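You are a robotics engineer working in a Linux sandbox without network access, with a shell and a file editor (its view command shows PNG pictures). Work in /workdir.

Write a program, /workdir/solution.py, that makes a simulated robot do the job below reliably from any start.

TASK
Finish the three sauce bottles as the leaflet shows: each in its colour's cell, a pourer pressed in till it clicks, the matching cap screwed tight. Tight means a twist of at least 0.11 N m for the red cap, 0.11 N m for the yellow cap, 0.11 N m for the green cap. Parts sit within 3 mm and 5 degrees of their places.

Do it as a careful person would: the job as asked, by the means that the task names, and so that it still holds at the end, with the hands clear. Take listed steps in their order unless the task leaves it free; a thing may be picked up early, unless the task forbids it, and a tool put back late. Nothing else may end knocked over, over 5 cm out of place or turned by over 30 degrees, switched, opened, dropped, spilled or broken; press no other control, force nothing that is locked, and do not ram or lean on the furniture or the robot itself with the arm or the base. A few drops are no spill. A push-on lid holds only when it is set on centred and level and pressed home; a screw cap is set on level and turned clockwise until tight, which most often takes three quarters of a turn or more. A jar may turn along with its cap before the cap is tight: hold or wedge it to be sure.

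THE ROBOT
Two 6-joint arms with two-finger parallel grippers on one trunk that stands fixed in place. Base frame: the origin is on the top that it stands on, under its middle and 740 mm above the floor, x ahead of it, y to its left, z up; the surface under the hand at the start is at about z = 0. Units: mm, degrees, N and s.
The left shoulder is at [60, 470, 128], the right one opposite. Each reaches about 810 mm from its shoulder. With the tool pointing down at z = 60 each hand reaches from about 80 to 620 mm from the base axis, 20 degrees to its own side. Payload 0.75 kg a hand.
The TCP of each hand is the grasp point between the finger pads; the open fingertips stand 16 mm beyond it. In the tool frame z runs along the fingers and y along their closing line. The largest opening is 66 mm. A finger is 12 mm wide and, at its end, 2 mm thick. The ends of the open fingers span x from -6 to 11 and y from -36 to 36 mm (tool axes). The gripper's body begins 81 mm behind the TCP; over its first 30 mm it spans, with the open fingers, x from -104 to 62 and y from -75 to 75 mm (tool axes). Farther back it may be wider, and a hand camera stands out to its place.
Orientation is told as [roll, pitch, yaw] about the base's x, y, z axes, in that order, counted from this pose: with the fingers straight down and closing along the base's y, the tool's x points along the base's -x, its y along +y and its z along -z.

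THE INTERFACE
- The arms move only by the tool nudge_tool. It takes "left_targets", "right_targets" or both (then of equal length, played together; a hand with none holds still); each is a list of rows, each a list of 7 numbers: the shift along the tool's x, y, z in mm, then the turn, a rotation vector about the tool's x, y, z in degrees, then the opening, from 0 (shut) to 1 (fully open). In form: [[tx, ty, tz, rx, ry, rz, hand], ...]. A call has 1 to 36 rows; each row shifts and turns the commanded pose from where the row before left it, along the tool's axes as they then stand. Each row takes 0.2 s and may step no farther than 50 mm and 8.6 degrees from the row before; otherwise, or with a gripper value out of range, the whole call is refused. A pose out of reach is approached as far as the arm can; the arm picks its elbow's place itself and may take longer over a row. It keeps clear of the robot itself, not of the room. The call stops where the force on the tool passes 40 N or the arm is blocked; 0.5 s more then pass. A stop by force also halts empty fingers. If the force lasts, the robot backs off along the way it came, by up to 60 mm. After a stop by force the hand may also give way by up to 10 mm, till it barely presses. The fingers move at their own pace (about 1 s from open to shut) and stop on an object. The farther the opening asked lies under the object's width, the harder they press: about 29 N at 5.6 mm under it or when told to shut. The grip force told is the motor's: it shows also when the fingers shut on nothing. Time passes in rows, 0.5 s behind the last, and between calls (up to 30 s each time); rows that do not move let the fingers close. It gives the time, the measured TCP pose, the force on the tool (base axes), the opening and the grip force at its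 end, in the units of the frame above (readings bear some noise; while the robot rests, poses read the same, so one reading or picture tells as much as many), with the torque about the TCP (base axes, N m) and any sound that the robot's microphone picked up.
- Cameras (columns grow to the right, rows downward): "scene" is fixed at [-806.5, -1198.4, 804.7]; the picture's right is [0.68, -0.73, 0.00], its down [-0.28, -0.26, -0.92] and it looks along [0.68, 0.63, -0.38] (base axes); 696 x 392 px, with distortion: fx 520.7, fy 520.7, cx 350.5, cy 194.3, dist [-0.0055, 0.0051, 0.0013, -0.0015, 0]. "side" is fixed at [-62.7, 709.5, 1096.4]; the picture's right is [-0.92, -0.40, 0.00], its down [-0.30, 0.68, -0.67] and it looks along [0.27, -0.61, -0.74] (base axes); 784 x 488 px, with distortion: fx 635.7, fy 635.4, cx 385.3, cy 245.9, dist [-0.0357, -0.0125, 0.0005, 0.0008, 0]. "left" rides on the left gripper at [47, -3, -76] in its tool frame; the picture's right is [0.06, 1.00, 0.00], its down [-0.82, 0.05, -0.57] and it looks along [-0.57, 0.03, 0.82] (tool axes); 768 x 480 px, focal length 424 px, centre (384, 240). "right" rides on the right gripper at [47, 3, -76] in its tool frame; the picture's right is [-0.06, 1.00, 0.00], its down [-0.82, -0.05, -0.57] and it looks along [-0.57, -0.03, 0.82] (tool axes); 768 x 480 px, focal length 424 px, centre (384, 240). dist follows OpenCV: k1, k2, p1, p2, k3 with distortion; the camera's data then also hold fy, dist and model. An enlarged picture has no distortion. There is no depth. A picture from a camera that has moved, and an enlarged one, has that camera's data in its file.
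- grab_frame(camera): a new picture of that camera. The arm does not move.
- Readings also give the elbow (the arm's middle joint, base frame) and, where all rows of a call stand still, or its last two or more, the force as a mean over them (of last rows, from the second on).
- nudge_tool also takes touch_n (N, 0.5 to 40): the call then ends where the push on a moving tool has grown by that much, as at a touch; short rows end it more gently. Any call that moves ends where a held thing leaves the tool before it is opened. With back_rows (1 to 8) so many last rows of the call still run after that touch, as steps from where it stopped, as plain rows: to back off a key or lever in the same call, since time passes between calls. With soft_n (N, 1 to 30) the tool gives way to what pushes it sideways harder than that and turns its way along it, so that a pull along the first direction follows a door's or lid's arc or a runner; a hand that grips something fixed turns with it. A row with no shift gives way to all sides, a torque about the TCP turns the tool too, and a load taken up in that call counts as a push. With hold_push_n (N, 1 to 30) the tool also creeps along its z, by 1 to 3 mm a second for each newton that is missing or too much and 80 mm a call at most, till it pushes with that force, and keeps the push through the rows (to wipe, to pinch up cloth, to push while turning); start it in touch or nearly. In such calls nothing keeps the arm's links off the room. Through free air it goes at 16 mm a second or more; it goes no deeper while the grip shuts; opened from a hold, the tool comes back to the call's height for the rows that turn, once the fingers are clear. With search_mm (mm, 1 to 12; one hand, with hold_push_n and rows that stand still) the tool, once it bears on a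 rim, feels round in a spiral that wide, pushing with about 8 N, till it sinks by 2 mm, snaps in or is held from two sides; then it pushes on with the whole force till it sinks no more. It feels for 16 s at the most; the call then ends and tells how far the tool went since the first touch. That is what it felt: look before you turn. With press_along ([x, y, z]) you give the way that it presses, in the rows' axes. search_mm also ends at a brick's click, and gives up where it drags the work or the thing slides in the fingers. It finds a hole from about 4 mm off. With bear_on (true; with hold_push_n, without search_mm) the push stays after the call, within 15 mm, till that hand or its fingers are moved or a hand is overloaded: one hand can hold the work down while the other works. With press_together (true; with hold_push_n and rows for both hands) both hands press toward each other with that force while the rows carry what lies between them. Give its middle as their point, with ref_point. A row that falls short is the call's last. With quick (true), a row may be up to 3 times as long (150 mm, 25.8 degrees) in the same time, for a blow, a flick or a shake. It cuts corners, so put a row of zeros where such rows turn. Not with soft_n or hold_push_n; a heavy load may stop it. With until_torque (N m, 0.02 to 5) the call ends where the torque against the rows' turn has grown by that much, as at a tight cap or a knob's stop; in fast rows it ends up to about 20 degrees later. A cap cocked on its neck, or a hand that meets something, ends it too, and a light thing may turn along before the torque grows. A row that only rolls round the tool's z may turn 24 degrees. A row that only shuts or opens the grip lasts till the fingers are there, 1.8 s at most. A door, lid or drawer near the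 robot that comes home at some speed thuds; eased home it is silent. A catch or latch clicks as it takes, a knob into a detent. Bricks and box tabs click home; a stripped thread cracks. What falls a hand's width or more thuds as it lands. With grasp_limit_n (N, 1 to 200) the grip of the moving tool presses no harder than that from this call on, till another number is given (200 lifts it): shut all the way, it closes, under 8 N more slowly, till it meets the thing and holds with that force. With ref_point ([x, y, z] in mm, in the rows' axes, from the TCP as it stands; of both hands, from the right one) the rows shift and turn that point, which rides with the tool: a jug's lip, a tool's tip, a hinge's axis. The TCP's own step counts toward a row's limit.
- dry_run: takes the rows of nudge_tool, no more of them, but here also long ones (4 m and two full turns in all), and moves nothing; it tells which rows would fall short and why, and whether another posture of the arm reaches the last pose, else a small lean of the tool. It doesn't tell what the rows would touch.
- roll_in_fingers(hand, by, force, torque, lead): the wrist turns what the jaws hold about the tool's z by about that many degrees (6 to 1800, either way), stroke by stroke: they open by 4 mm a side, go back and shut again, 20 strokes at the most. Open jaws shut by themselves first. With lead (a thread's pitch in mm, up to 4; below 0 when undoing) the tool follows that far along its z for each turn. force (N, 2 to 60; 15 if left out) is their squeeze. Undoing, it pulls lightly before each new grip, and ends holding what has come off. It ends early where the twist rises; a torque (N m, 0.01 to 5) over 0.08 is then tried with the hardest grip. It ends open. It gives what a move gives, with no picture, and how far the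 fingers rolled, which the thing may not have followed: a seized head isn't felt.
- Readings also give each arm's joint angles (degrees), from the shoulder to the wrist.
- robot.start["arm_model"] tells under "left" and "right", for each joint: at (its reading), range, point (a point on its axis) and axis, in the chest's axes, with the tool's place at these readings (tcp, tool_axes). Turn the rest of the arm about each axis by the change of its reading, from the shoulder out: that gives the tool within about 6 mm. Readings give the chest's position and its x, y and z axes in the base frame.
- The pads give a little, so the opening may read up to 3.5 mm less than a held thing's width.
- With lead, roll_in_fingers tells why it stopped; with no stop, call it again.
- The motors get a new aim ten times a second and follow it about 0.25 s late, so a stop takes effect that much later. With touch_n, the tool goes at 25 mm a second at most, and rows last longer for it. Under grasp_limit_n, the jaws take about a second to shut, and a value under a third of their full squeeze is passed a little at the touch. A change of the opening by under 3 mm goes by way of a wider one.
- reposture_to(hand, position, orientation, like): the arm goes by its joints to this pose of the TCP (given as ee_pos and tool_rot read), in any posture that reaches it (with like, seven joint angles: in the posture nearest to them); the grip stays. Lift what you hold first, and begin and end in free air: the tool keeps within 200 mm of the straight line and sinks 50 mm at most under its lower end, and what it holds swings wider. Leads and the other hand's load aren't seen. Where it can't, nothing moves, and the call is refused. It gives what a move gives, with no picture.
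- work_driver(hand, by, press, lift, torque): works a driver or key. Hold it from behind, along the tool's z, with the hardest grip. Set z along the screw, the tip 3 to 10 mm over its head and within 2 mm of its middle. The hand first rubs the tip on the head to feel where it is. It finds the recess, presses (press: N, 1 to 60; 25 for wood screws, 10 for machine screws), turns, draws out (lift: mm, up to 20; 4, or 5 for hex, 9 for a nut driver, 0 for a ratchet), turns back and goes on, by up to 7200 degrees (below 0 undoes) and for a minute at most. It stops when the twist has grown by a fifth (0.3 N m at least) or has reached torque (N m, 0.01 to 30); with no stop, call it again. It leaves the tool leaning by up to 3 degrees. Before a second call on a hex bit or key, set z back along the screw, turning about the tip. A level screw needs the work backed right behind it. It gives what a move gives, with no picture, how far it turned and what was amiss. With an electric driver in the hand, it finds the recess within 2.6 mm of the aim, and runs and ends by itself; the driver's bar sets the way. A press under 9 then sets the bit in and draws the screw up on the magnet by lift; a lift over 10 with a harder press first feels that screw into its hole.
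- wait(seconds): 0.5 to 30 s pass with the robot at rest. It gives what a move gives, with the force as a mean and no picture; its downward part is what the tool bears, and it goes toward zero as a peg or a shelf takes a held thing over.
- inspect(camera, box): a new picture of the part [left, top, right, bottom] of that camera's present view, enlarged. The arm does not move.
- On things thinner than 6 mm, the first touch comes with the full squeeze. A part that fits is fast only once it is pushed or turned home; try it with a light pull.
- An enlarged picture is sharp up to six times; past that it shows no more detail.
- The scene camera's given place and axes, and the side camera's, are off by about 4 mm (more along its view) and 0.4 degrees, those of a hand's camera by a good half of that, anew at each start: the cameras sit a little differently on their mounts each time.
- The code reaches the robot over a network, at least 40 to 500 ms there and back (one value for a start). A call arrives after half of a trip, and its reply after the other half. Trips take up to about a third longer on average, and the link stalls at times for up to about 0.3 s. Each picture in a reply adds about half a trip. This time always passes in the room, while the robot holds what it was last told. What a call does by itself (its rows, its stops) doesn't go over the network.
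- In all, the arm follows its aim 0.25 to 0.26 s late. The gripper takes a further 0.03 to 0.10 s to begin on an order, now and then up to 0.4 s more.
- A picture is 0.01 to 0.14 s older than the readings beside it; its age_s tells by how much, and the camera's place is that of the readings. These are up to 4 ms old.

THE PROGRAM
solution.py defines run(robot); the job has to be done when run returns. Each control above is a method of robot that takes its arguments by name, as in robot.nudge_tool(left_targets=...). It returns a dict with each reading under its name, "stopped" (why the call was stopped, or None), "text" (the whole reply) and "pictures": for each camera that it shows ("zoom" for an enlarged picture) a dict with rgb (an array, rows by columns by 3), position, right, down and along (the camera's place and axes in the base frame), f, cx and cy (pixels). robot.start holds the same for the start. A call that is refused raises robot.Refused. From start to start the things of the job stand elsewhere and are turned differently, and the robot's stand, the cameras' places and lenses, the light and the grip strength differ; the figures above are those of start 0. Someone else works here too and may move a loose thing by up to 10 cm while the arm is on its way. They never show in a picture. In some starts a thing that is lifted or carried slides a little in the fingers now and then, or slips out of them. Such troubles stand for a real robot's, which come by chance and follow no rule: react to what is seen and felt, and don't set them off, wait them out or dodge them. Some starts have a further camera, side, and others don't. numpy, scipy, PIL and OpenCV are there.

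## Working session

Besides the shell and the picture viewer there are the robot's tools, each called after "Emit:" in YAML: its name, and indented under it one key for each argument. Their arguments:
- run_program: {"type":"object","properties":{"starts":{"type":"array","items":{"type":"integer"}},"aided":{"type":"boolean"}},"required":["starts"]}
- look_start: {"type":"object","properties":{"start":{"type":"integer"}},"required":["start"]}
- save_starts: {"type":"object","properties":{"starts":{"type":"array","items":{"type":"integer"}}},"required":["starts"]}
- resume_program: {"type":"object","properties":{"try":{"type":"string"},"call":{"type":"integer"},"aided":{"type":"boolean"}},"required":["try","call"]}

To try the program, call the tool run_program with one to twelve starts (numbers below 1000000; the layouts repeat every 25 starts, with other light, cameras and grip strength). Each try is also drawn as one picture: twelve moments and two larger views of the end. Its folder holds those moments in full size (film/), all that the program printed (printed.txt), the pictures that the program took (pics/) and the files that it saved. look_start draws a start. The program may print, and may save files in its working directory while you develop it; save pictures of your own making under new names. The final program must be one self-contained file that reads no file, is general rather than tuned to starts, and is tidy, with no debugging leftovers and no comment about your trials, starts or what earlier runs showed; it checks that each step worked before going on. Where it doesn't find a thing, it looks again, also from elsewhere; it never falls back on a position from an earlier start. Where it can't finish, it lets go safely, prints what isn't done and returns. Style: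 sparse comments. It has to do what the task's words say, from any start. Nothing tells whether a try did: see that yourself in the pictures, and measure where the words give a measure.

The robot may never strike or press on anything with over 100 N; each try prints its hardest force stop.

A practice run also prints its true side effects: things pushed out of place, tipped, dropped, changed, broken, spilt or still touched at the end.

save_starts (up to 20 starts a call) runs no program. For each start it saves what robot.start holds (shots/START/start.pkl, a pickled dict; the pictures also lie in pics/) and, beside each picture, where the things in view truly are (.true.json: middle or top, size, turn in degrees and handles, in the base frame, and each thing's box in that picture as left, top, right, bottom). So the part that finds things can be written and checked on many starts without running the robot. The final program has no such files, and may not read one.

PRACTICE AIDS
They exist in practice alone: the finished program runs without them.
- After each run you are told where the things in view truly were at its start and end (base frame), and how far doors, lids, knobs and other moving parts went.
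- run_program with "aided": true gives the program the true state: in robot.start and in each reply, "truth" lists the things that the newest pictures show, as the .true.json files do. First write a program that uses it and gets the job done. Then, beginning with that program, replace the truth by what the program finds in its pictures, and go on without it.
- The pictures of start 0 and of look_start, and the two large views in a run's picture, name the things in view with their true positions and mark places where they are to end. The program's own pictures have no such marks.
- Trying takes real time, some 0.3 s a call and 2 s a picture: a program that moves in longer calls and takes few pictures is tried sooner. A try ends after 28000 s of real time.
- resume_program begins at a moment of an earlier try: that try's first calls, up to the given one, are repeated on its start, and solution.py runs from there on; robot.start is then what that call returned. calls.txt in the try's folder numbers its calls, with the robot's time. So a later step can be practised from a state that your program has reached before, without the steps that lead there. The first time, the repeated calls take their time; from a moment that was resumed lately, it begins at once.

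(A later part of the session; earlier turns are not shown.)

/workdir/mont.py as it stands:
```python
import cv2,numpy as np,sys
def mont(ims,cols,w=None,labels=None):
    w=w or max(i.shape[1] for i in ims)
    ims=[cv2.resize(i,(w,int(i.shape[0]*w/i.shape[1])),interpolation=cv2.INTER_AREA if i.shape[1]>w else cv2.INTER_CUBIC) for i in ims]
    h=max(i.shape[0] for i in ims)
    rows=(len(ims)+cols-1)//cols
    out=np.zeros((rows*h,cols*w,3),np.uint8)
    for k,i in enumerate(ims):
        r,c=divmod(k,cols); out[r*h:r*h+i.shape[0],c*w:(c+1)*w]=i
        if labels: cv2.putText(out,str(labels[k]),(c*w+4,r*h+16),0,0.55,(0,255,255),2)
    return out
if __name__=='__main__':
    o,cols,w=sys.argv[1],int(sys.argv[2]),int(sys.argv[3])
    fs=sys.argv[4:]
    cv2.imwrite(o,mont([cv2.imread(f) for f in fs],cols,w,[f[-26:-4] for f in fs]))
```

Emit:
run_program:
  starts: [3,11,21]
  aided: true

```text
start 3: the program ran to its end; ended at 158 s after 94 calls; force stops 0; side effects: none; picture: runs/004_start3/film.png
truly, at the start (base frame, mm): marble caddy middle [330.0, 0.0, 23.0], turned -90.0 degrees; red sauce bottle middle [228.0, -36.0, 56.0], turned 21.0 degrees; yellow sauce bottle middle [408.0, 305.0, 56.0], turned -17.0 degrees; green sauce bottle middle [188.0, 345.0, 21.0], turned 32.0 degrees; white pourer middle [222.0, -327.0, 12.0], turned 165.0 degrees; red cap middle [302.0, -271.0, 28.0], turned -142.0 degrees; white pourer middle [167.0, -65.0, 12.0], turned -161.0 degrees; yellow cap middle [159.0, -176.0, 18.0], turned -161.0 degrees; white pourer middle [312.0, -385.0, 9.0], turned -134.0 degrees; green cap middle [198.0, -255.0, 18.0], turned -6.0 degrees; bottle board middle [340.0, 210.0, 5.0], turned -90.0 degrees; cap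 board middle [342.0, -277.0, 10.0], turned -89.0 degrees; pepper sauce leaflet middle [593.0, -59.0, 133.0], turned -89.0 degrees
truly, at the end (base frame, mm): marble caddy middle [330.0, 0.0, 23.0], turned -90.0 degrees; red sauce bottle middle [228.0, -36.0, 56.0], turned 21.0 degrees; yellow sauce bottle middle [408.0, 305.0, 56.0], turned -17.0 degrees; green sauce bottle middle [188.0, 345.0, 21.0], turned 32.0 degrees; white pourer middle [222.0, -327.0, 12.0], turned 165.0 degrees; red cap middle [302.0, -271.0, 28.0], turned -142.0 degrees; white pourer middle [167.0, -65.0, 12.0], turned -161.0 degrees; yellow cap middle [159.0, -176.0, 18.0], turned -161.0 degrees; white pourer middle [312.0, -385.0, 9.0], turned -134.0 degrees; green cap middle [198.0, -255.0, 18.0], turned -6.0 degrees; cap board middle [342.0, -277.0, 10.0], turned -89.0 degrees; red napkin middle [351.0, 510.0, 13.0]; blue dish cloth middle [331.0, -572.0, 19.0]; bottle board middle [340.0, 210.0, 5.0], turned -90.0 degrees
-6.9, 15.1, -3.7]
left [-0.2 -2.4 -5. ] [0.5 0.5 0.3] [5.5, -10.5, 2.2]
left [-0.7  0.8  4.4] [-0.3 -0.1 -0. ] [-10.7, 21.4, -11.2]
left [ 0.2 -1.3 -0.7] [0.1 0.1 0.2] [2.5, -8.2, 4.4]
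left [-1.5  2.1  4.4] [-0.5  0.1  0.2] [-11.4, 15.7, -7.1]
left [ 0.8 -2.8 -3. ] [ 0.3 -0.3 -0.2] [4.4, -11.9, 4.1]
left [-0.7 -0.1 -4.1] [ 0.6  0.6 -0.1] [4.4, -9.2, 4.1]
left [ 0.9 -1.  -1.7] [ 0.2  0.3 -0.4] [7.2, -10.2, 7.4]
left [0.5 2.  3.8] [-0.4  0.   0.2] [-9.5, 21.5, -14.0]
left [ 2.5 -0.3 -9.6] [ 0.7  0.5 -0. ] [9.3, -16.7, 4.5]
left [-0.2 -2.  -5.5] [0.6 0.  0.3] [2.3, -14.9, 3.7]
left [-2.1  0.7  4.3] [-0.8 -0.5  0.2] [-2.6, 2.7, -1.1]
left [-1.9  2.3  3.6] [-0.2 -0.3 -0.5] [-8.9, 12.6, -4.6]
left [ 1.8 -2.5 -4.1] [0.3 0.2 0.3] [5.6, -10.6, 2.0]
left [-2.9  2.   2.1] [-0.6  0.1 -0. ] [-9.5, 9.8, -6.5]
left [-0.3  2.7  1.8] [-0.4 -0.  -0.1] [-6.1, 8.9, -4.1]
left [  2.4  -1.4 -12.9] [ 1.4  0.6 -0.3] [-0.7, 2.0, -8.4]
left [ 0.3  0.2 -6.8] [0.2 1.  0. ] [-6.1, 4.0, -8.7]
left [0.6 2.  4.3] [-0.4 -0.1  0. ] [-8.0, 14.2, -6.7]
left [-0.9  1.2  1.8] [-0.3 -0.3  0. ] [-16.2, 14.2, -10.9]
left [ 1.9 -1.1 -7.7] [ 0.6  0.3 -0.1] [8.8, -15.8, 7.7]
left [-0.2  3.4  2.9] [-0.4 -0.2 -0.1] [-2.9, 16.2, -9.3]
right [-1.4 -2.9 -0. ] [-0.6 -0.  -0.1] [-5.4, -10.8, -3.9]
right [ 0.3 -3.9 -0.2] [-0.4 -0.3  0.1] [-3.8, -11.0, -3.5]
right [ 0.2 -1.3  0.5] [ 0.2 -0.3 -0.6] [-1.7, -16.4, -9.8]
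right [  1.4   2.3 -12.3] [-1.8 -0.1 -0.1] [1.7, 10.8, 2.0]
right [  0.7   2.8 -14.9] [-1.8  0.  -0.4] [0.3, 0.6, -6.7]
right [-0.   1.2 -3.8] [-0.8  0.2 -0.3] [5.0, 9.7, 5.7]
right [ 0.6 -0.9  2.6] [ 0.2 -0.1 -0.4] [-4.5, -15.6, -7.5]
right [-0.4  4.3 -8.2] [-1.3  0.1  0.5] [4.9, 14.1, 6.1]
right [-0.1  2.  -4.7] [-0.8  0.2  0.1] [4.4, 10.6, 6.4]
right [ 0.1 -3.8  0.9] [-0.3 -0.4 -0. ] [-2.5, -11.4, -6.7]
right [-2.5 -1.1  2.3] [-0.2  0.3 -0.1] [-6.4, -12.2, -2.3]
right [-1.4 -1.   1.6] [-0.1 -0.4  0.3] [-5.7, -16.1, -9.1]
right [-1.1 -1.6  4.5] [ 0.2 -0.5 -0.2] [0.2, 0.0, 3.4]
right [ -1.8   2.6 -11.3] [-1.4  0.2  0.3] [4.3, 10.3, 1.9]
right [-0.7  0.1  1.3] [ 0.  -0.4  0.1] [-6.5, -7.1, -2.5]
right [ 1.9  3.8 -4.9] [-0.7  0.3  0.1] [6.3, 8.8, 3.6]
right [-0.1 -1.2  3.7] [ 0.1 -0.2 -0. ] [-0.1, -5.0, 1.0]
right [ 0.4  1.9 -4.2] [-0.5 -0.1  0.3] [4.4, 10.0, 1.4]
right [-2.2 -0.5  2.7] [ 0.  -0.3  0.4] [-9.4, -15.7, -7.1]
right [ 2.5  2.6 -4. ] [-0.3  0.5 -0.1] [8.7, 7.2, 5.3]
right [-0.9 -2.1  0.4] [ 0.1 -0.3  0.1] [-3.6, -12.3, -5.8]
right [-1.7 -1.9  1.3] [ 0.1 -0.1  0.2] [-4.3, -12.9, -7.9]

start 11: the program ran to its end; ended at 195 s after 94 calls; force stops 0; side effects: none; picture: runs/004_start11/film.png
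truly, at the start (base frame, mm): marble caddy middle [310.0, 20.0, 23.0], turned -90.0 degrees; red sauce bottle middle [224.0, 12.0, 56.0], turned 35.0 degrees; yellow sauce bottle middle [392.0, 158.0, 56.0], turned -85.0 degrees; green sauce bottle middle [213.0, 154.0, 21.0], turned -18.0 degrees; white pourer middle [454.0, -316.0, 12.0], turned -109.0 degrees; red cap middle [400.0, -113.0, 18.0], turned -126.0 degrees; white pourer middle [180.0, -139.0, 12.0], turned 33.0 degrees; yellow cap middle [354.0, -357.0, 18.0], turned -137.0 degrees; white pourer middle [378.0, 81.0, 12.0], turned 92.0 degrees; green cap middle [390.0, -229.0, 28.0], turned -101.0 degrees; bottle board middle [340.0, 261.0, 5.0], turned -91.0 degrees; cap board middle [354.0, -232.0, 10.0], turned -88.0 degrees; pepper sauce leaflet middle [601.0, 13.0, 133.0], turned -91.0 degrees
truly, at the end (base frame, mm): marble caddy middle [310.0, 20.0, 23.0], turned -90.0 degrees; red sauce bottle middle [224.0, 12.0, 56.0], turned 35.0 degrees; yellow sauce bottle middle [392.0, 158.0, 56.0], turned -85.0 degrees; green sauce bottle middle [213.0, 154.0, 21.0], turned -18.0 degrees; white pourer middle [454.0, -316.0, 12.0], turned -109.0 degrees; red cap middle [400.0, -113.0, 18.0], turned -126.0 degrees; white pourer middle [180.0, -139.0, 12.0], turned 33.0 degrees; yellow cap middle [354.0, -357.0, 18.0], turned -137.0 degrees; white pourer middle [378.0, 81.0, 12.0], turned 92.0 degrees; green cap middle [390.0, -229.0, 28.0], turned -101.0 degrees; blue dish cloth middle [331.0, -522.0, 19.0]; bottle board middle [340.0, 261.0, 5.0], turned -91.0 degrees; cap board middle [354.0, -232.0, 10.0], turned -88.0 degrees; red napkin middle [351.0, 559.0, 13.0]
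2.9]
left [-2.   0.9  1.9] [-0.2 -0.1  0.3] [-12.4, 17.7, -10.3]
left [ 0.8 -0.9 -3. ] [0.5 0.2 0.5] [7.1, -12.7, 4.7]
left [-1.3  1.3  2.6] [-0.  -0.4 -0.2] [-7.5, 18.0, -9.3]
left [-2.5 -0.   2.5] [ 0.  -0.2  0.2] [2.1, -9.3, 7.1]
left [-1.2  0.   1.9] [-0.2 -0.2  0.2] [-10.2, 14.1, -7.3]
left [-0.1 -2.9 -2.6] [ 0.6 -0.3 -0.2] [3.4, -10.2, 2.1]
left [-3.2 -1.5  4.1] [-0.4 -0.3 -0.1] [-12.9, 20.5, -13.3]
left [-0.6 -1.4 -2.6] [ 0.5  0.1 -0.2] [5.9, -9.7, 7.7]
left [-0.5 -0.2 -0.5] [ 0.2 -0.2 -0.1] [5.1, -8.5, 7.2]
left [-2.9  0.2  3.1] [-0.4 -0.3  0.2] [-7.4, 17.0, -12.8]
left [ 1.7 -2.8 -8.5] [ 1.   0.3 -0.4] [8.3, -14.8, 3.9]
left [ 0.6 -3.9 -5.3] [ 0.8 -0.2  0.1] [1.9, -14.4, 3.7]
left [-1.  -1.7  1.5] [-0.5 -0.5 -0.3] [1.2, -3.7, 3.6]
left [-1.1  1.7  3.3] [-0.3 -0.   0.1] [-14.0, 16.9, -12.8]
left [-0.4  1.5  2.8] [-0.2 -0.4 -0.1] [-6.0, 22.7, -10.6]
left [ 0.9 -1.6 -5.2] [ 0.6  0.  -0.1] [6.5, -13.6, 1.4]
left [ 0.7 -2.3 -3. ] [0.3 0.1 0.2] [5.7, -10.6, 2.0]
left [-1.6 -0.   0.6] [-0.3 -0.  -0.1] [-8.9, 21.5, -9.4]
left [ 0.2 -3.3 -5.3] [0.6 0.7 0.1] [9.9, -11.6, 5.0]
left [-0.5  3.3  2.6] [-0.1 -0.4 -0.1] [-9.3, 12.7, -8.6]
left [-1.2  0.6  3. ] [-0.1 -0.2  0.1] [-13.4, 20.3, -14.3]
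right [-0.3 -1.8  3.3] [-0.1 -0.4 -0.4] [-5.8, -14.5, -8.7]
right [-1.2 -2.1  0.2] [-0.3 -0.5  0.2] [-1.6, -7.2, -2.9]
right [ -1.3   2.8 -10.3] [-1.   0.2  0. ] [4.4, 21.1, 7.6]
right [ 0.4  3.8 -7.8] [-0.8  0.2  0. ] [6.1, 14.4, 6.7]
right [-2.3 -0.7  1.9] [ 0.2 -0.1 -0.1] [-15.4, -13.4, -10.8]
right [ 0.2 -0.6 -4.8] [-0.5  0.2  0.2] [1.3, 2.1, -1.3]
right [ 0.2 -4.6 -1.6] [-0.4 -0.4  0.1] [-3.6, -11.1, -7.9]
right [-1.5 -2.5  1. ] [ 0.4 -0.5 -0.1] [-1.5, -18.6, -10.8]
right [  0.3   1.8 -11.8] [-1.8  0.1  0.1] [2.8, 19.1, 7.2]
right [ 0.6  1.6 -0.3] [-0.4 -0.1  0. ] [5.8, 11.3, 4.8]
right [ 0.2 -2.9  2.9] [ 0.2 -0.2 -0.1] [-3.3, -19.0, -9.1]
right [-1.7  2.5 -6.1] [-1.2  0.1  0.6] [4.2, 15.8, 8.3]
right [-0.2  3.2 -4.1] [-0.5 -0.   0.3] [2.9, 10.8, 6.1]
right [-0.9 -3.2  1.1] [ 0.  -0.7  0.2] [-2.3, -15.2, -9.9]
right [-3.4  0.1  4.2] [0.3 0.  0.4] [-4.3, -7.8, -1.2]
right [-0.6 -1.2  3. ] [-0.1 -0.6  0.4] [-2.2, -5.9, 0.6]
right [  0.    3.4 -10.2] [-1.3  0.2  0.8] [8.0, 20.5, 7.9]
right [-1.9 -0.4  1.6] [ 0.2 -0.2  0.3] [-8.2, -9.9, -3.2]
right [ 1.7  2.1 -4.4] [-0.3 -0.2  0.5] [7.2, 11.5, 6.4]
right [-0.9  0.3  8. ] [ 1.1 -0.5  0.3] [1.1, 2.6, 6.5]
right [ 0.   2.4 -3. ] [-0.1 -0.   0.4] [4.2, 11.4, 1.7]
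right [-3.4 -0.4 -0.1] [ 0.4 -0.4  0.5] [-9.9, -17.8, -8.7]

start 21: the program ran to its end; ended at 183 s after 94 calls; force stops 0; side effects: none; picture: runs/004_start21/film.png
truly, at the start (base frame, mm): marble caddy middle [328.0, -57.0, 23.0], turned -88.0 degrees; red sauce bottle middle [260.0, 201.0, 66.0], turned 9.0 degrees; yellow sauce bottle middle [390.0, 343.0, 21.0], turned 1.0 degrees; green sauce bottle middle [315.0, 292.0, 56.0], turned 160.0 degrees; white pourer middle [243.0, -107.0, 12.0], turned -82.0 degrees; red cap middle [207.0, -229.0, 18.0], turned -7.0 degrees; white pourer middle [392.0, -368.0, 12.0], turned 103.0 degrees; yellow cap middle [443.0, -412.0, 18.0], turned 89.0 degrees; white pourer middle [360.0, -264.0, 22.0], turned -15.0 degrees; green cap middle [177.0, -168.0, 18.0], turned -152.0 degrees; cap board middle [338.0, -283.0, 10.0], turned -88.0 degrees; bottle board middle [338.0, 207.0, 5.0], turned -88.0 degrees; pepper sauce leaflet middle [590.0, 2.0, 133.0], turned -89.0 degrees
truly, at the end (base frame, mm): marble caddy middle [328.0, -57.0, 23.0], turned -88.0 degrees; red sauce bottle middle [260.0, 201.0, 66.0], turned 9.0 degrees; yellow sauce bottle middle [390.0, 343.0, 21.0], turned 1.0 degrees; green sauce bottle middle [315.0, 292.0, 56.0], turned 160.0 degrees; white pourer middle [243.0, -107.0, 12.0], turned -82.0 degrees; red cap middle [207.0, -229.0, 18.0], turned -7.0 degrees; white pourer middle [392.0, -368.0, 12.0], turned 103.0 degrees; yellow cap middle [443.0, -412.0, 18.0], turned 89.0 degrees; white pourer middle [360.0, -264.0, 22.0], turned -15.0 degrees; green cap middle [177.0, -168.0, 18.0], turned -152.0 degrees; cap board middle [338.0, -283.0, 10.0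], turned -88.0 degrees; red napkin middle [351.0, 510.0, 13.0]; blue dish cloth middle [331.0, -572.0, 19.0]; bottle board middle [338.0, 207.0, 5.0], turned -88.0 degrees
.3, 15.2, -5.6]
left [-1.1 -2.  -9. ] [1.1 0.4 0.2] [6.6, -15.5, 3.9]
left [ 1.1 -2.3 -2.3] [ 0.1 -0.2 -0. ] [6.0, -11.2, 4.9]
left [-1.4 -0.3  5.2] [-0.5 -0.1 -0.1] [-8.4, 12.4, -4.1]
left [ 1.  -3.1 -6.6] [ 0.6 -0.1 -0.2] [4.5, -14.5, 3.2]
left [-0.6 -2.  -7.2] [ 0.6  0.4 -0. ] [4.9, -12.5, 4.6]
left [ 0.  -2.4 -4.7] [ 0.8  0.1 -0.6] [5.5, -12.5, 5.6]
left [-0.6  0.8  5.2] [-0.4 -0.4 -0.1] [-4.9, 11.8, -3.5]
left [  1.1  -2.2 -10.5] [1.2 0.2 0. ] [2.9, -15.3, 2.6]
left [-1.5  0.8  0.6] [-0.2 -0.2  0. ] [-2.7, 4.9, -3.6]
left [-2.3  1.   4.8] [-0.4 -0.4 -0.4] [-8.8, 12.9, -5.1]
left [ 1.5 -1.9 -6.8] [0.7 0.4 0.4] [8.8, -13.2, 4.3]
left [-2.3  1.4  4.7] [-0.5 -0.3 -0.1] [-10.5, 10.5, -6.7]
left [0.8 2.  4.2] [-0.2 -0.3  0.2] [-11.3, 18.8, -9.6]
left [  2.7  -4.4 -12.8] [ 0.9  0.3 -0. ] [7.4, -14.5, 3.3]
left [  1.9  -2.3 -11.7] [ 0.8  1.1 -0.1] [6.7, -7.3, -0.4]
left [0.1 0.4 5.6] [-0.2 -0.2 -0. ] [-9.8, 21.7, -10.5]
left [  2.5  -2.8 -11.4] [ 1.5  0.5 -0.3] [8.5, -15.3, 6.7]
left [-0.5  2.6  4.7] [-0.4 -0.1 -0.2] [-2.2, 11.5, -3.2]
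left [-0.2  0.4 -3.6] [ 0.4  0.3 -0.1] [-3.3, 5.7, -5.5]
left [ 2.7 -1.8 -8.6] [0.9 0.7 0.1] [7.5, -14.9, 4.4]
left [-1.6  2.1  5.7] [-0.5 -0.4  0. ] [-10.4, 7.6, -6.1]
right [ 1.  -2.4 -0.2] [-0.  -0.4  0.3] [-0.5, -12.6, -6.8]
right [ 1.5  2.2 -1.5] [-0.1 -0.1 -0.1] [5.9, 8.6, 5.1]
right [ 0.2 -2.3  0.6] [ 0.3 -0.2 -0.3] [-3.5, -13.2, -6.0]
right [ 1.4  2.9 -5.2] [-1.1 -0.2  0.2] [5.5, 11.3, 6.7]
right [-0.6  2.4 -2.5] [-0.6  0.1  0.1] [3.3, 9.9, 7.5]
right [-1.2 -3.8  0.7] [-0.2 -0.6  0.3] [-2.0, -10.6, -5.7]
right [-1.1  0.7  5.2] [ 0.8 -0.2  0.1] [-1.7, -1.8, 0.9]
right [-1.1 -1.5  1.4] [-0.2 -0.2  0.3] [-6.1, -14.5, -9.1]
right [-0.1  1.1  6.2] [ 0.7 -0.6 -0. ] [1.0, 3.2, 5.4]
right [-1.9 -0.3  2.1] [ 0.1 -0.5  0.2] [-11.2, -16.7, -9.9]
right [ 1.4  1.7 -9.2] [-1.1  0.5  0.1] [8.6, 13.3, 5.2]
right [-1.8  0.2  2.3] [ 0.  -0.1  0.2] [-6.8, -5.4, -1.9]
right [ 2.   1.3 -2.4] [-0.  -0.2  0.4] [8.3, 8.8, 4.8]
right [-0.8 -1.5  5.1] [ 0.6 -0.6  0.2] [-0.3, -2.3, 1.9]
right [-0.1  1.8 -2.5] [ 0.1 -0.   0.2] [5.3, 10.0, 2.3]
right [-2.  -1.1  2. ] [ 0.2 -0.4  0.5] [-8.9, -11.5, -5.9]
right [ 2.8  0.3 -3. ] [0.2 0.4 0.2] [8.9, 5.8, 5.0]
right [-1.7 -3.2  1.3] [ 0.3 -0.3  0.3] [-3.7, -10.7, -6.4]
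right [-0.9 -0.7  1.7] [ 0.2 -0.1  0.1] [-7.5, -20.0, -12.9]
right [-0.5  3.9 -7.3] [-1.3  0.3  0.7] [5.6, 14.7, 6.1]
right [-2.4 -0.8  0.9] [ 0.4 -0.   0. ] [-10.1, -1.6, -8.0]
right [-0.7 -2.8  1.6] [-0.1 -0.5  0.6] [-4.8, -11.7, -7.8]
```

```bash
cd /workdir; ls runs/004_start3 runs/004_start3/pics | head -20; du -sh runs; df -h . | tail -1; head -12 runs/004_start3/calls.txt; python3 mont.py v/a.png 4 480 runs/004_start21/pics/0{06,08,10,12,14,16,18,20,52,54,56,58}*.png 2>&1 | tail -1; ls runs/004_start21/pics | tr '\n' ' '
```

```text
runs/004_start3:
calls.txt
film
film.png
log.pkl
pics
printed.txt
solution.py

runs/004_start3/pics:
000_left.json
000_left.png
000_right.json
000_right.png
000_scene.json
000_scene.png
000_side.json
000_side.png
001_left.json
001_left.png
154M	runs
/dev/vda        252G  1.8G   80G   3% /
1 0.2 s grab_frame
2 0.5 s grab_frame
3 3.2 s nudge_tool
4 4.8 s nudge_tool
5 7.9 s nudge_tool
6 8.1 s grab_frame
7 12.5 s nudge_tool
8 12.6 s grab_frame
9 17.6 s nudge_tool
10 17.8 s grab_frame
11 21.4 s nudge_tool
12 21.6 s grab_frame
AttributeError: 'NoneType' object has no attribute 'shape'
000_left.json 000_left.png 000_right.json 000_right.png 000_scene.json 000_scene.png 000_side.json 000_side.png 001_left.json 001_left.png 002_right.json 002_right.png 007_left.json 007_left.png 010_left.json 010_left.png 012_left.json 012_left.png 015_left.json 015_left.png 017_left.json 017_left.png 020_left.json 020_left.png 023_left.json 023_left.png 025_left.json 025_left.png 028_left.json 028_left.png 030_left.json 030_left.png 033_left.json 033_left.png 035_left.json 035_left.png 038_left.json 038_left.png 040_left.json 040_left.png 043_left.json 043_left.png 046_left.json 046_left.png 048_left.json 048_left.png 051_left.json 051_left.png 053_left.json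 053_left.png 056_left.json 056_left.png 058_left.json 058_left.png 060_left.json 060_left.png 064_right.json 064_right.png 067_right.json 067_right.png 069_right.json 069_right.png 072_right.json 072_right.png 074_right.json 074_right.png 077_right.json 077_right.png 079_right.json 079_right.png 082_right.json 082_right.png 084_right.json 084_right.png 086_right.json 086_right.png 089_right.json 089_right.png 091_right.json 091_right.png 094_right.json 094_right.png 096_right.json 096_right.png 099_right.json 099_right.png 101_right.json 101_right.png 103_right.json 103_right.png 106_right.json 106_right.png 108_right.json 108_right.png 110_right.json 110_right.png 113_right.json 113_right.png 115_right.json 115_right.png 
```

```bash
cd /workdir; python3 mont.py v/a.png 3 600 runs/004_start21/pics/0{07,10,12,15,17,64,67,69,72}*.png
```

```text
(no output)
```

View /workdir/v/a.png

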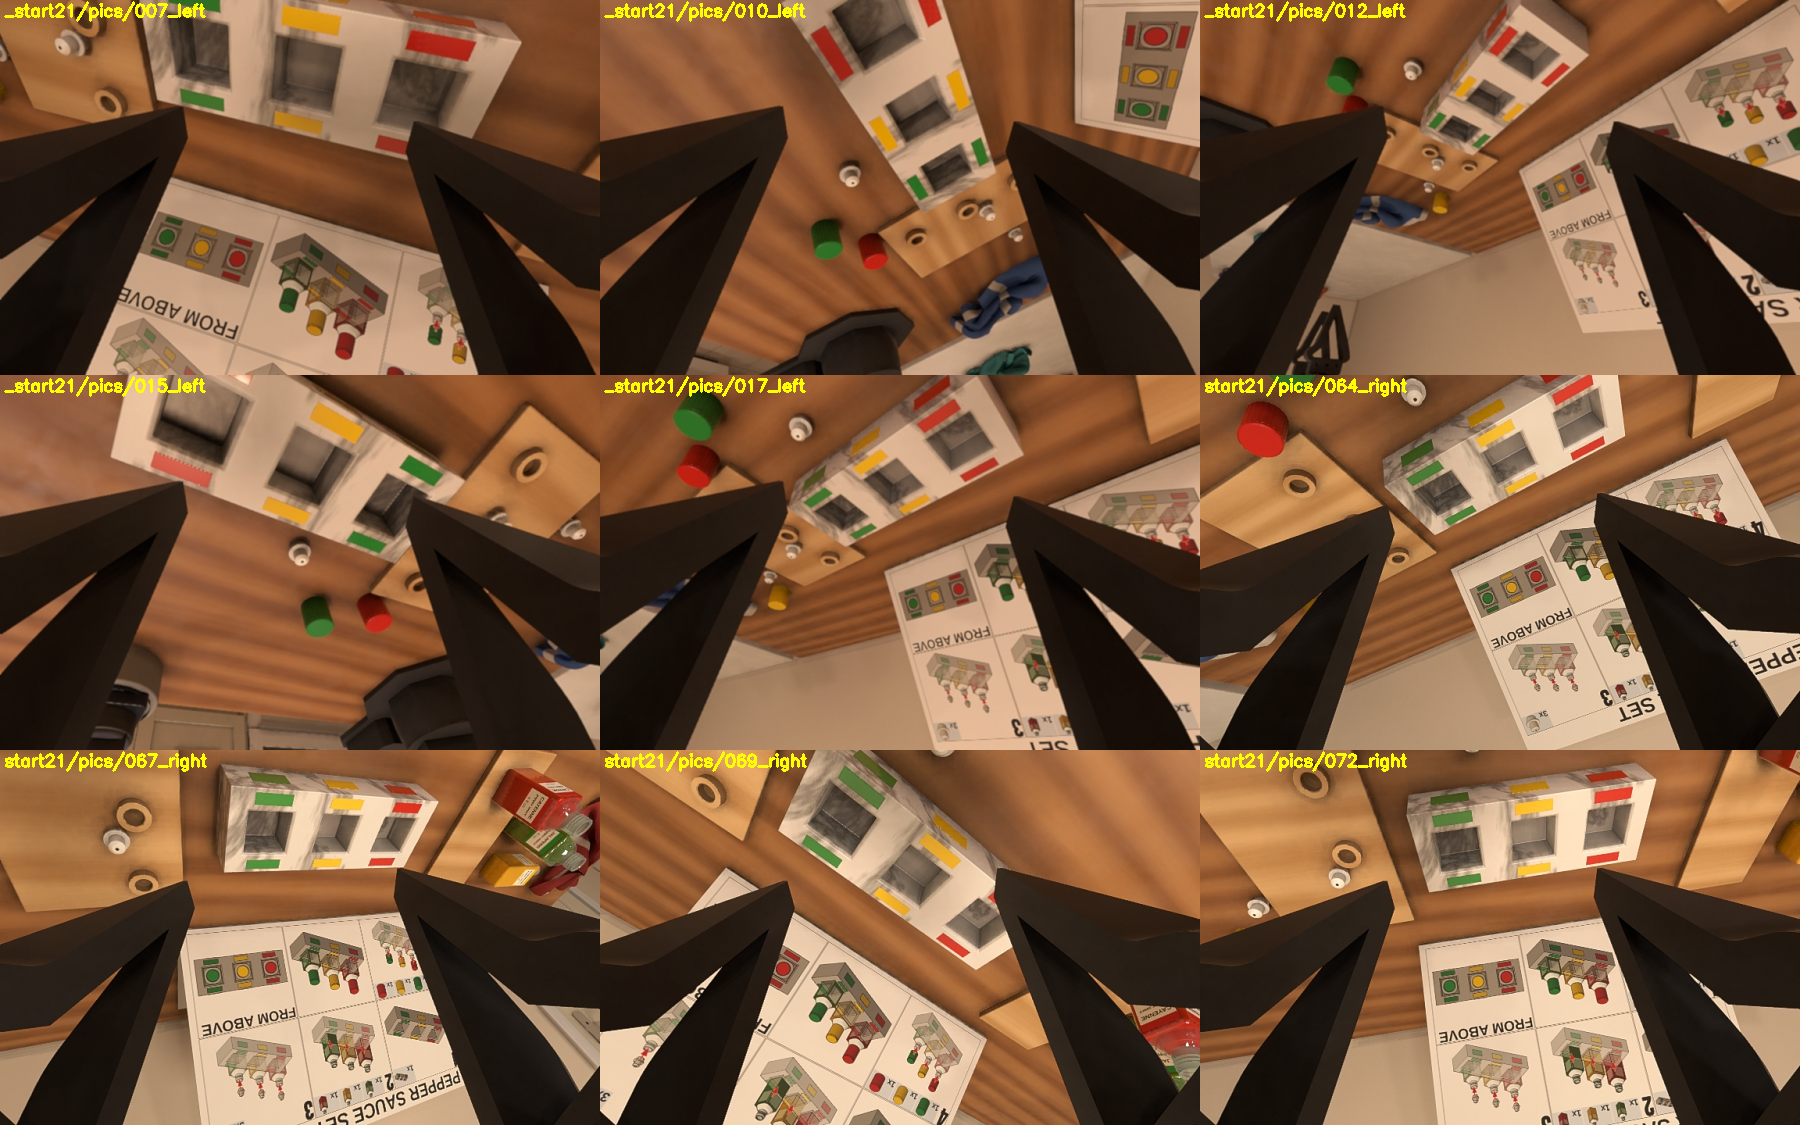

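```bash
cd /workdir; python3 -c "
import cv2,numpy as np
im=cv2.imread('runs/004_start21/pics/072_right.png')
c=im[0:200,250:600]; cv2.imwrite('v/a.png',cv2.resize(c,None,fx=4,fy=4,interpolation=cv2.INTER_CUBIC))"
```

```text
(no output)
```

View /workdir/v/a.png

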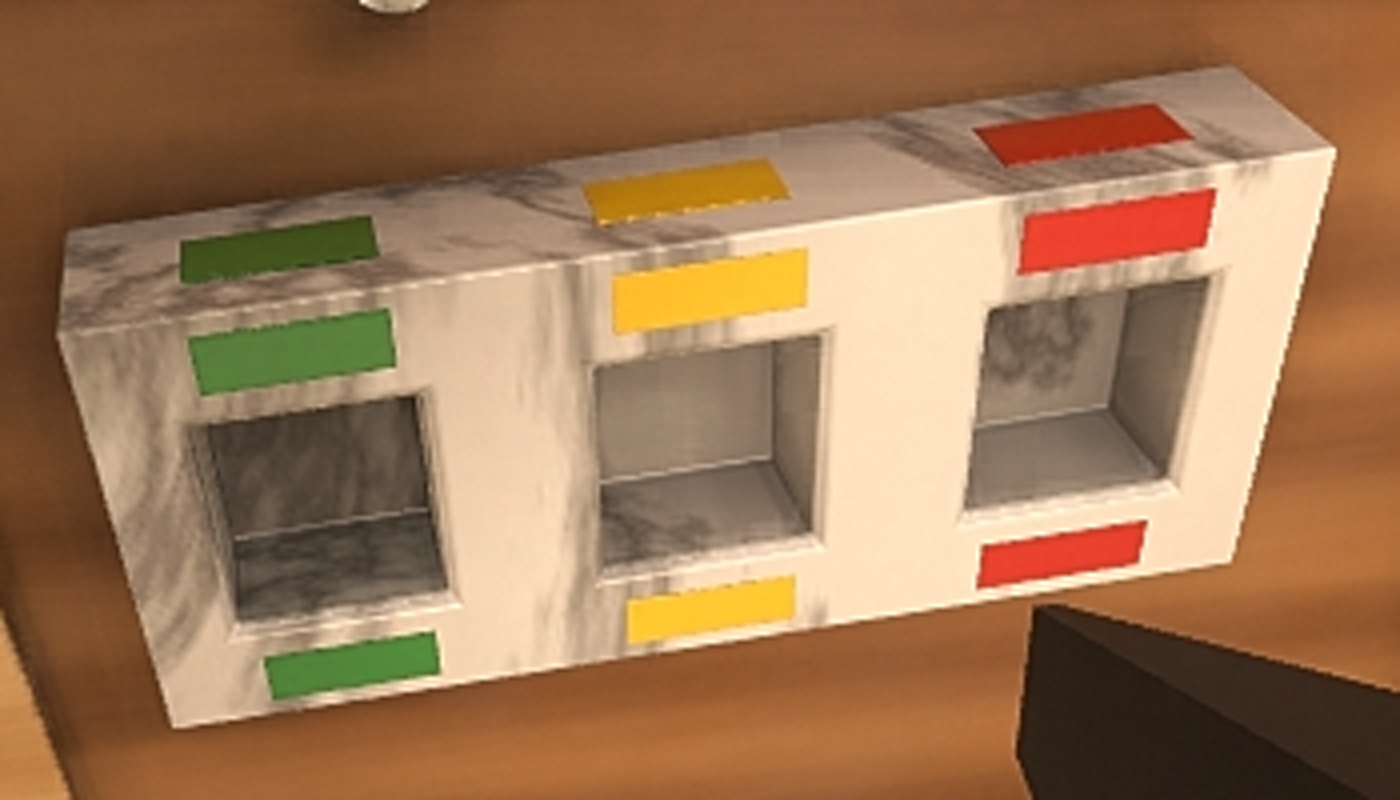

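```bash
cd /workdir; python3 -c "
import cv2,numpy as np
im=cv2.imread('runs/004_start21/pics/072_right.png')
f=lambda a:(np.array(a,float)+.5)/4-.5+[250,0]
px=f([(58,335),(1336,148),(1232,561),(175,727)]); W=np.array([(116,-44),(-116,-44),(-116,44),(116,44.)])
H,_=cv2.findHomography(px,W)
T=lambda a:cv2.perspectiveTransform(f(a)[None],H)[0].round(1).tolist()
print(T([(189,340),(392,308),(397,366),(200,396)]),T([(612,276),(808,246),(806,305),(615,335)]),T([(1024,217),(1217,188),(1207,246),(1017,275)]))
print(T([(265,657),(437,630),(441,673),(272,701)]),T([(626,600),(795,574),(793,617),(628,645)]),T([(979,547),(1147,519),(1140,563),(976,590)]))
print(T([(590,362),(836,324),(826,546),(598,583)]),T([(596,368),(822,334),(813,534),(602,568)]))
K=np.array([[424.5,0,383.5],[0,424.5,239.5],[0,0,1]])
P=np.r_[np.c_[W,[46]*4],[(116,-44,0),(-116,-44,0)]]; px=np.r_[px,f([(68,230),(1232,66)])]
ok,r,t=cv2.solvePnP(P,px,K,None); R=cv2.Rodrigues(r)[0]; c=-R.T@t[:,0]
print(cv2.projectPoints(P,r,t,K,None)[0][:,0]-px)
def hit(a,ax,v):
    d=np.c_[(f(a)-K[:2,2])/424.5,np.ones(len(a))]@R; return (c+d*((v-c[ax])/d[:,ax])[:,None]).round(1).tolist()
print(hit([(181,242),(373,215),(380,259),(180,285),(583,184),(769,157),(791,198),(598,227)],1,-44))
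print(hit([(602,483),(773,458)],1,22),hit([(602,568),(813,534)],1,22))
"
```

```text
[[93.9, -39.7], [57.4, -40.0], [58.1, -29.1], [94.4, -28.9]] [[17.6, -40.0], [-18.4, -40.2], [-18.4, -29.1], [17.5, -28.8]] [[-58.5, -39.7], [-94.6, -39.8], [-95.0, -29.0], [-58.5, -28.9]]
[[94.0, 29.8], [57.9, 29.8], [58.4, 40.8], [94.7, 41.2]] [[18.0, 29.6], [-18.1, 29.7], [-18.0, 40.6], [18.0, 41.2]] [[-57.7, 30.1], [-94.2, 29.6], [-94.7, 40.7], [-58.3, 41.0]]
[[22.5, -24.3], [-24.3, -24.5], [-24.5, 24.0], [23.6, 24.4]] [[21.4, -22.9], [-21.7, -22.9], [-21.6, 20.6], [22.6, 20.9]]
[[-0.13946723  0.11786819]
 [ 0.07634254  0.29387287]
 [ 0.14149549  0.96741881]
 [ 0.18392892  0.35876833]
 [ 0.54674812 -0.5728753 ]
 [-0.7885537  -1.09050625]]
[[94.3, -44.0, 14.1], [57.6, -44.0, 14.4], [57.8, -44.0, 34.0], [94.4, -44.0, 32.8], [17.1, -44.0, 14.1], [-19.1, -44.0, 14.0], [-18.6, -44.0, 33.4], [17.5, -44.0, 33.9]]
[[16.6, 22.0, 11.1], [-21.7, 22.0, 11.4]] [[22.1, 22.0, 43.6], [-22.6, 22.0, 43.0]]
```

```bash
cd /workdir; cat > exp/col.py <<'E'
import cv2,numpy as np,json,sys
sys.path.insert(0,'/workdir')
from mont import mont
cols={'red sauce bottle':(0,0,160),'red cap':(0,0,255),'yellow sauce bottle':(0,160,200),'yellow cap':(0,255,255),'green sauce bottle':(0,130,60),'green cap':(0,255,0),'white pourer':(255,255,255),'cap board':(255,120,0),'bottle board':(255,120,0),'red napkin':(255,0,255)}
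out=[]
for norm in (0,1):
  cv=np.zeros((700,900,3),np.uint8)
  for s in range(40):
    for c in ('left','right'):
        im=cv2.imread(f'shots/{s}/pics/000_{c}.png'); im=cv2.GaussianBlur(im,(0,0),1).astype(float)+1
        b,g,r=im.transpose(2,0,1)
        u=np.log(r/g); v=(r-b)/r if 0 else np.log((g+10)/(b+10))
        wood=(u>0.3)&(u<0.8)&(v>0.3)&(v<0.9)&(r>70)
        mu,mv=np.median(u[wood]),np.median(v[wood])
        if norm: u=u-mu+.5; v=v-mv+.55
        def plot(m,col,n):
            idx=np.flatnonzero(m)
            if len(idx)==0: return
            idx=np.random.choice(idx,n)
            X=np.clip((u.flat[idx]+1)*250,0,899).astype(int); Y=np.clip(650-(v.flat[idx]+.2)*280,0,699).astype(int)
            cv[Y,X]=col
        plot(wood,(90,90,90),300)
        for t in json.load(open(f'shots/{s}/pics/000_{c}.true.json'))['things']:
            if t['name'] in cols:
                x0,y0,x1,y1=t['box']
                if x0<2 or y0<2 or x1>765 or y1>477: continue
                m=np.zeros(u.shape,bool); w,h=x1-x0,y1-y0
                m[int(y0+h*.3):int(y1-h*.3),int(x0+w*.3):int(x1-w*.3)]=1
                plot(m&(r+g>90),cols[t['name']],120)
  for x in np.arange(-1,2.6,.5): cv2.putText(cv,str(x),(int((x+1)*250),695),0,.5,(255,255,255))
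  for y in np.arange(0,2.1,.5): cv2.putText(cv,str(y),(0,int(650-(y+.2)*280)),0,.5,(255,255,255))
  out.append(cv)
cv2.imwrite('v/a.png',np.hstack(out))
E
python3 exp/col.py
```

```text
Traceback (most recent call last):
  File "/workdir/exp/col.py", line 25, in <module>
    x0,y0,x1,y1=t['box']
                ~^^^^^^^
KeyError: 'box'
```

View /workdir/v/a.png

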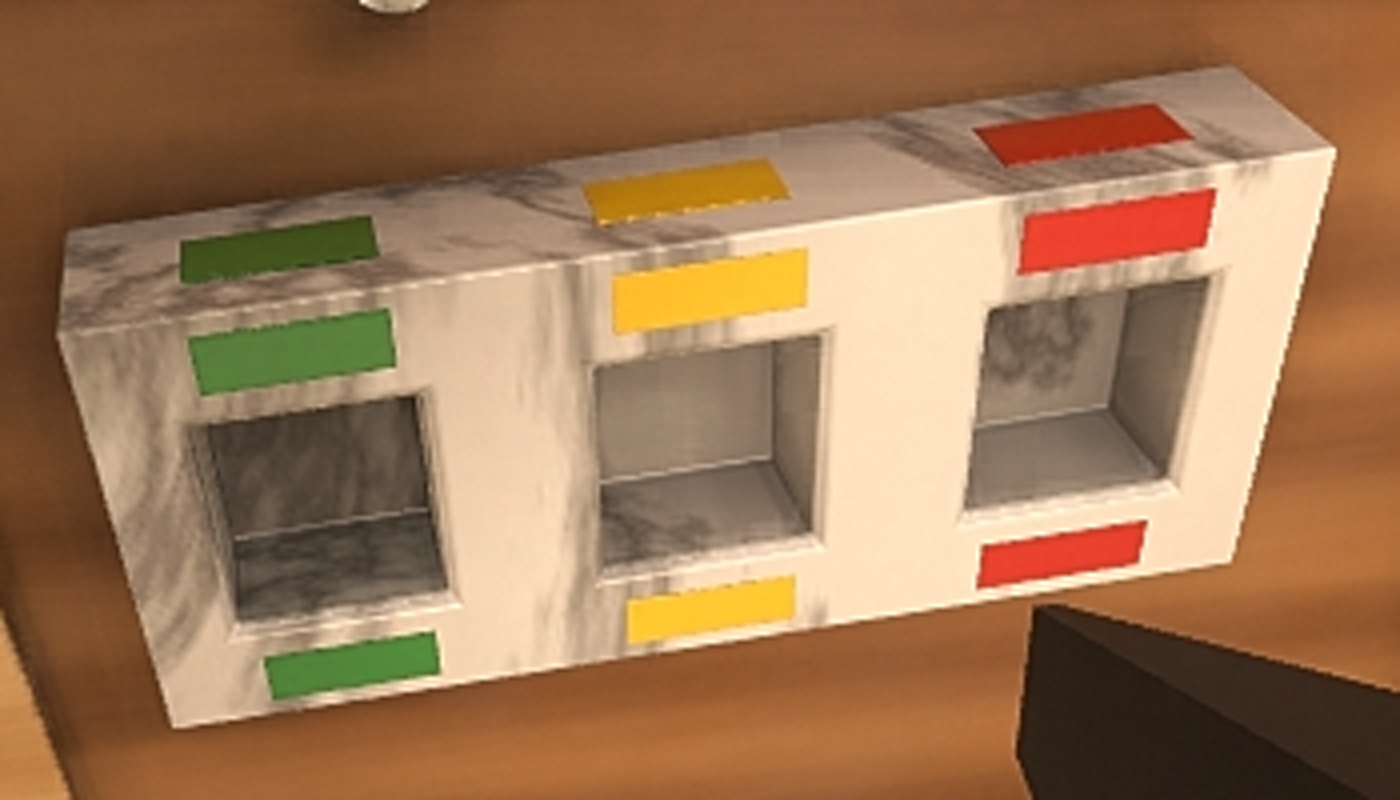

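```bash
cd /workdir; sed -i "s/if t\['name'\] in cols:/if t['name'] in cols and 'box' in t:/" exp/col.py; python3 exp/col.py
```

```text
(no output)
```

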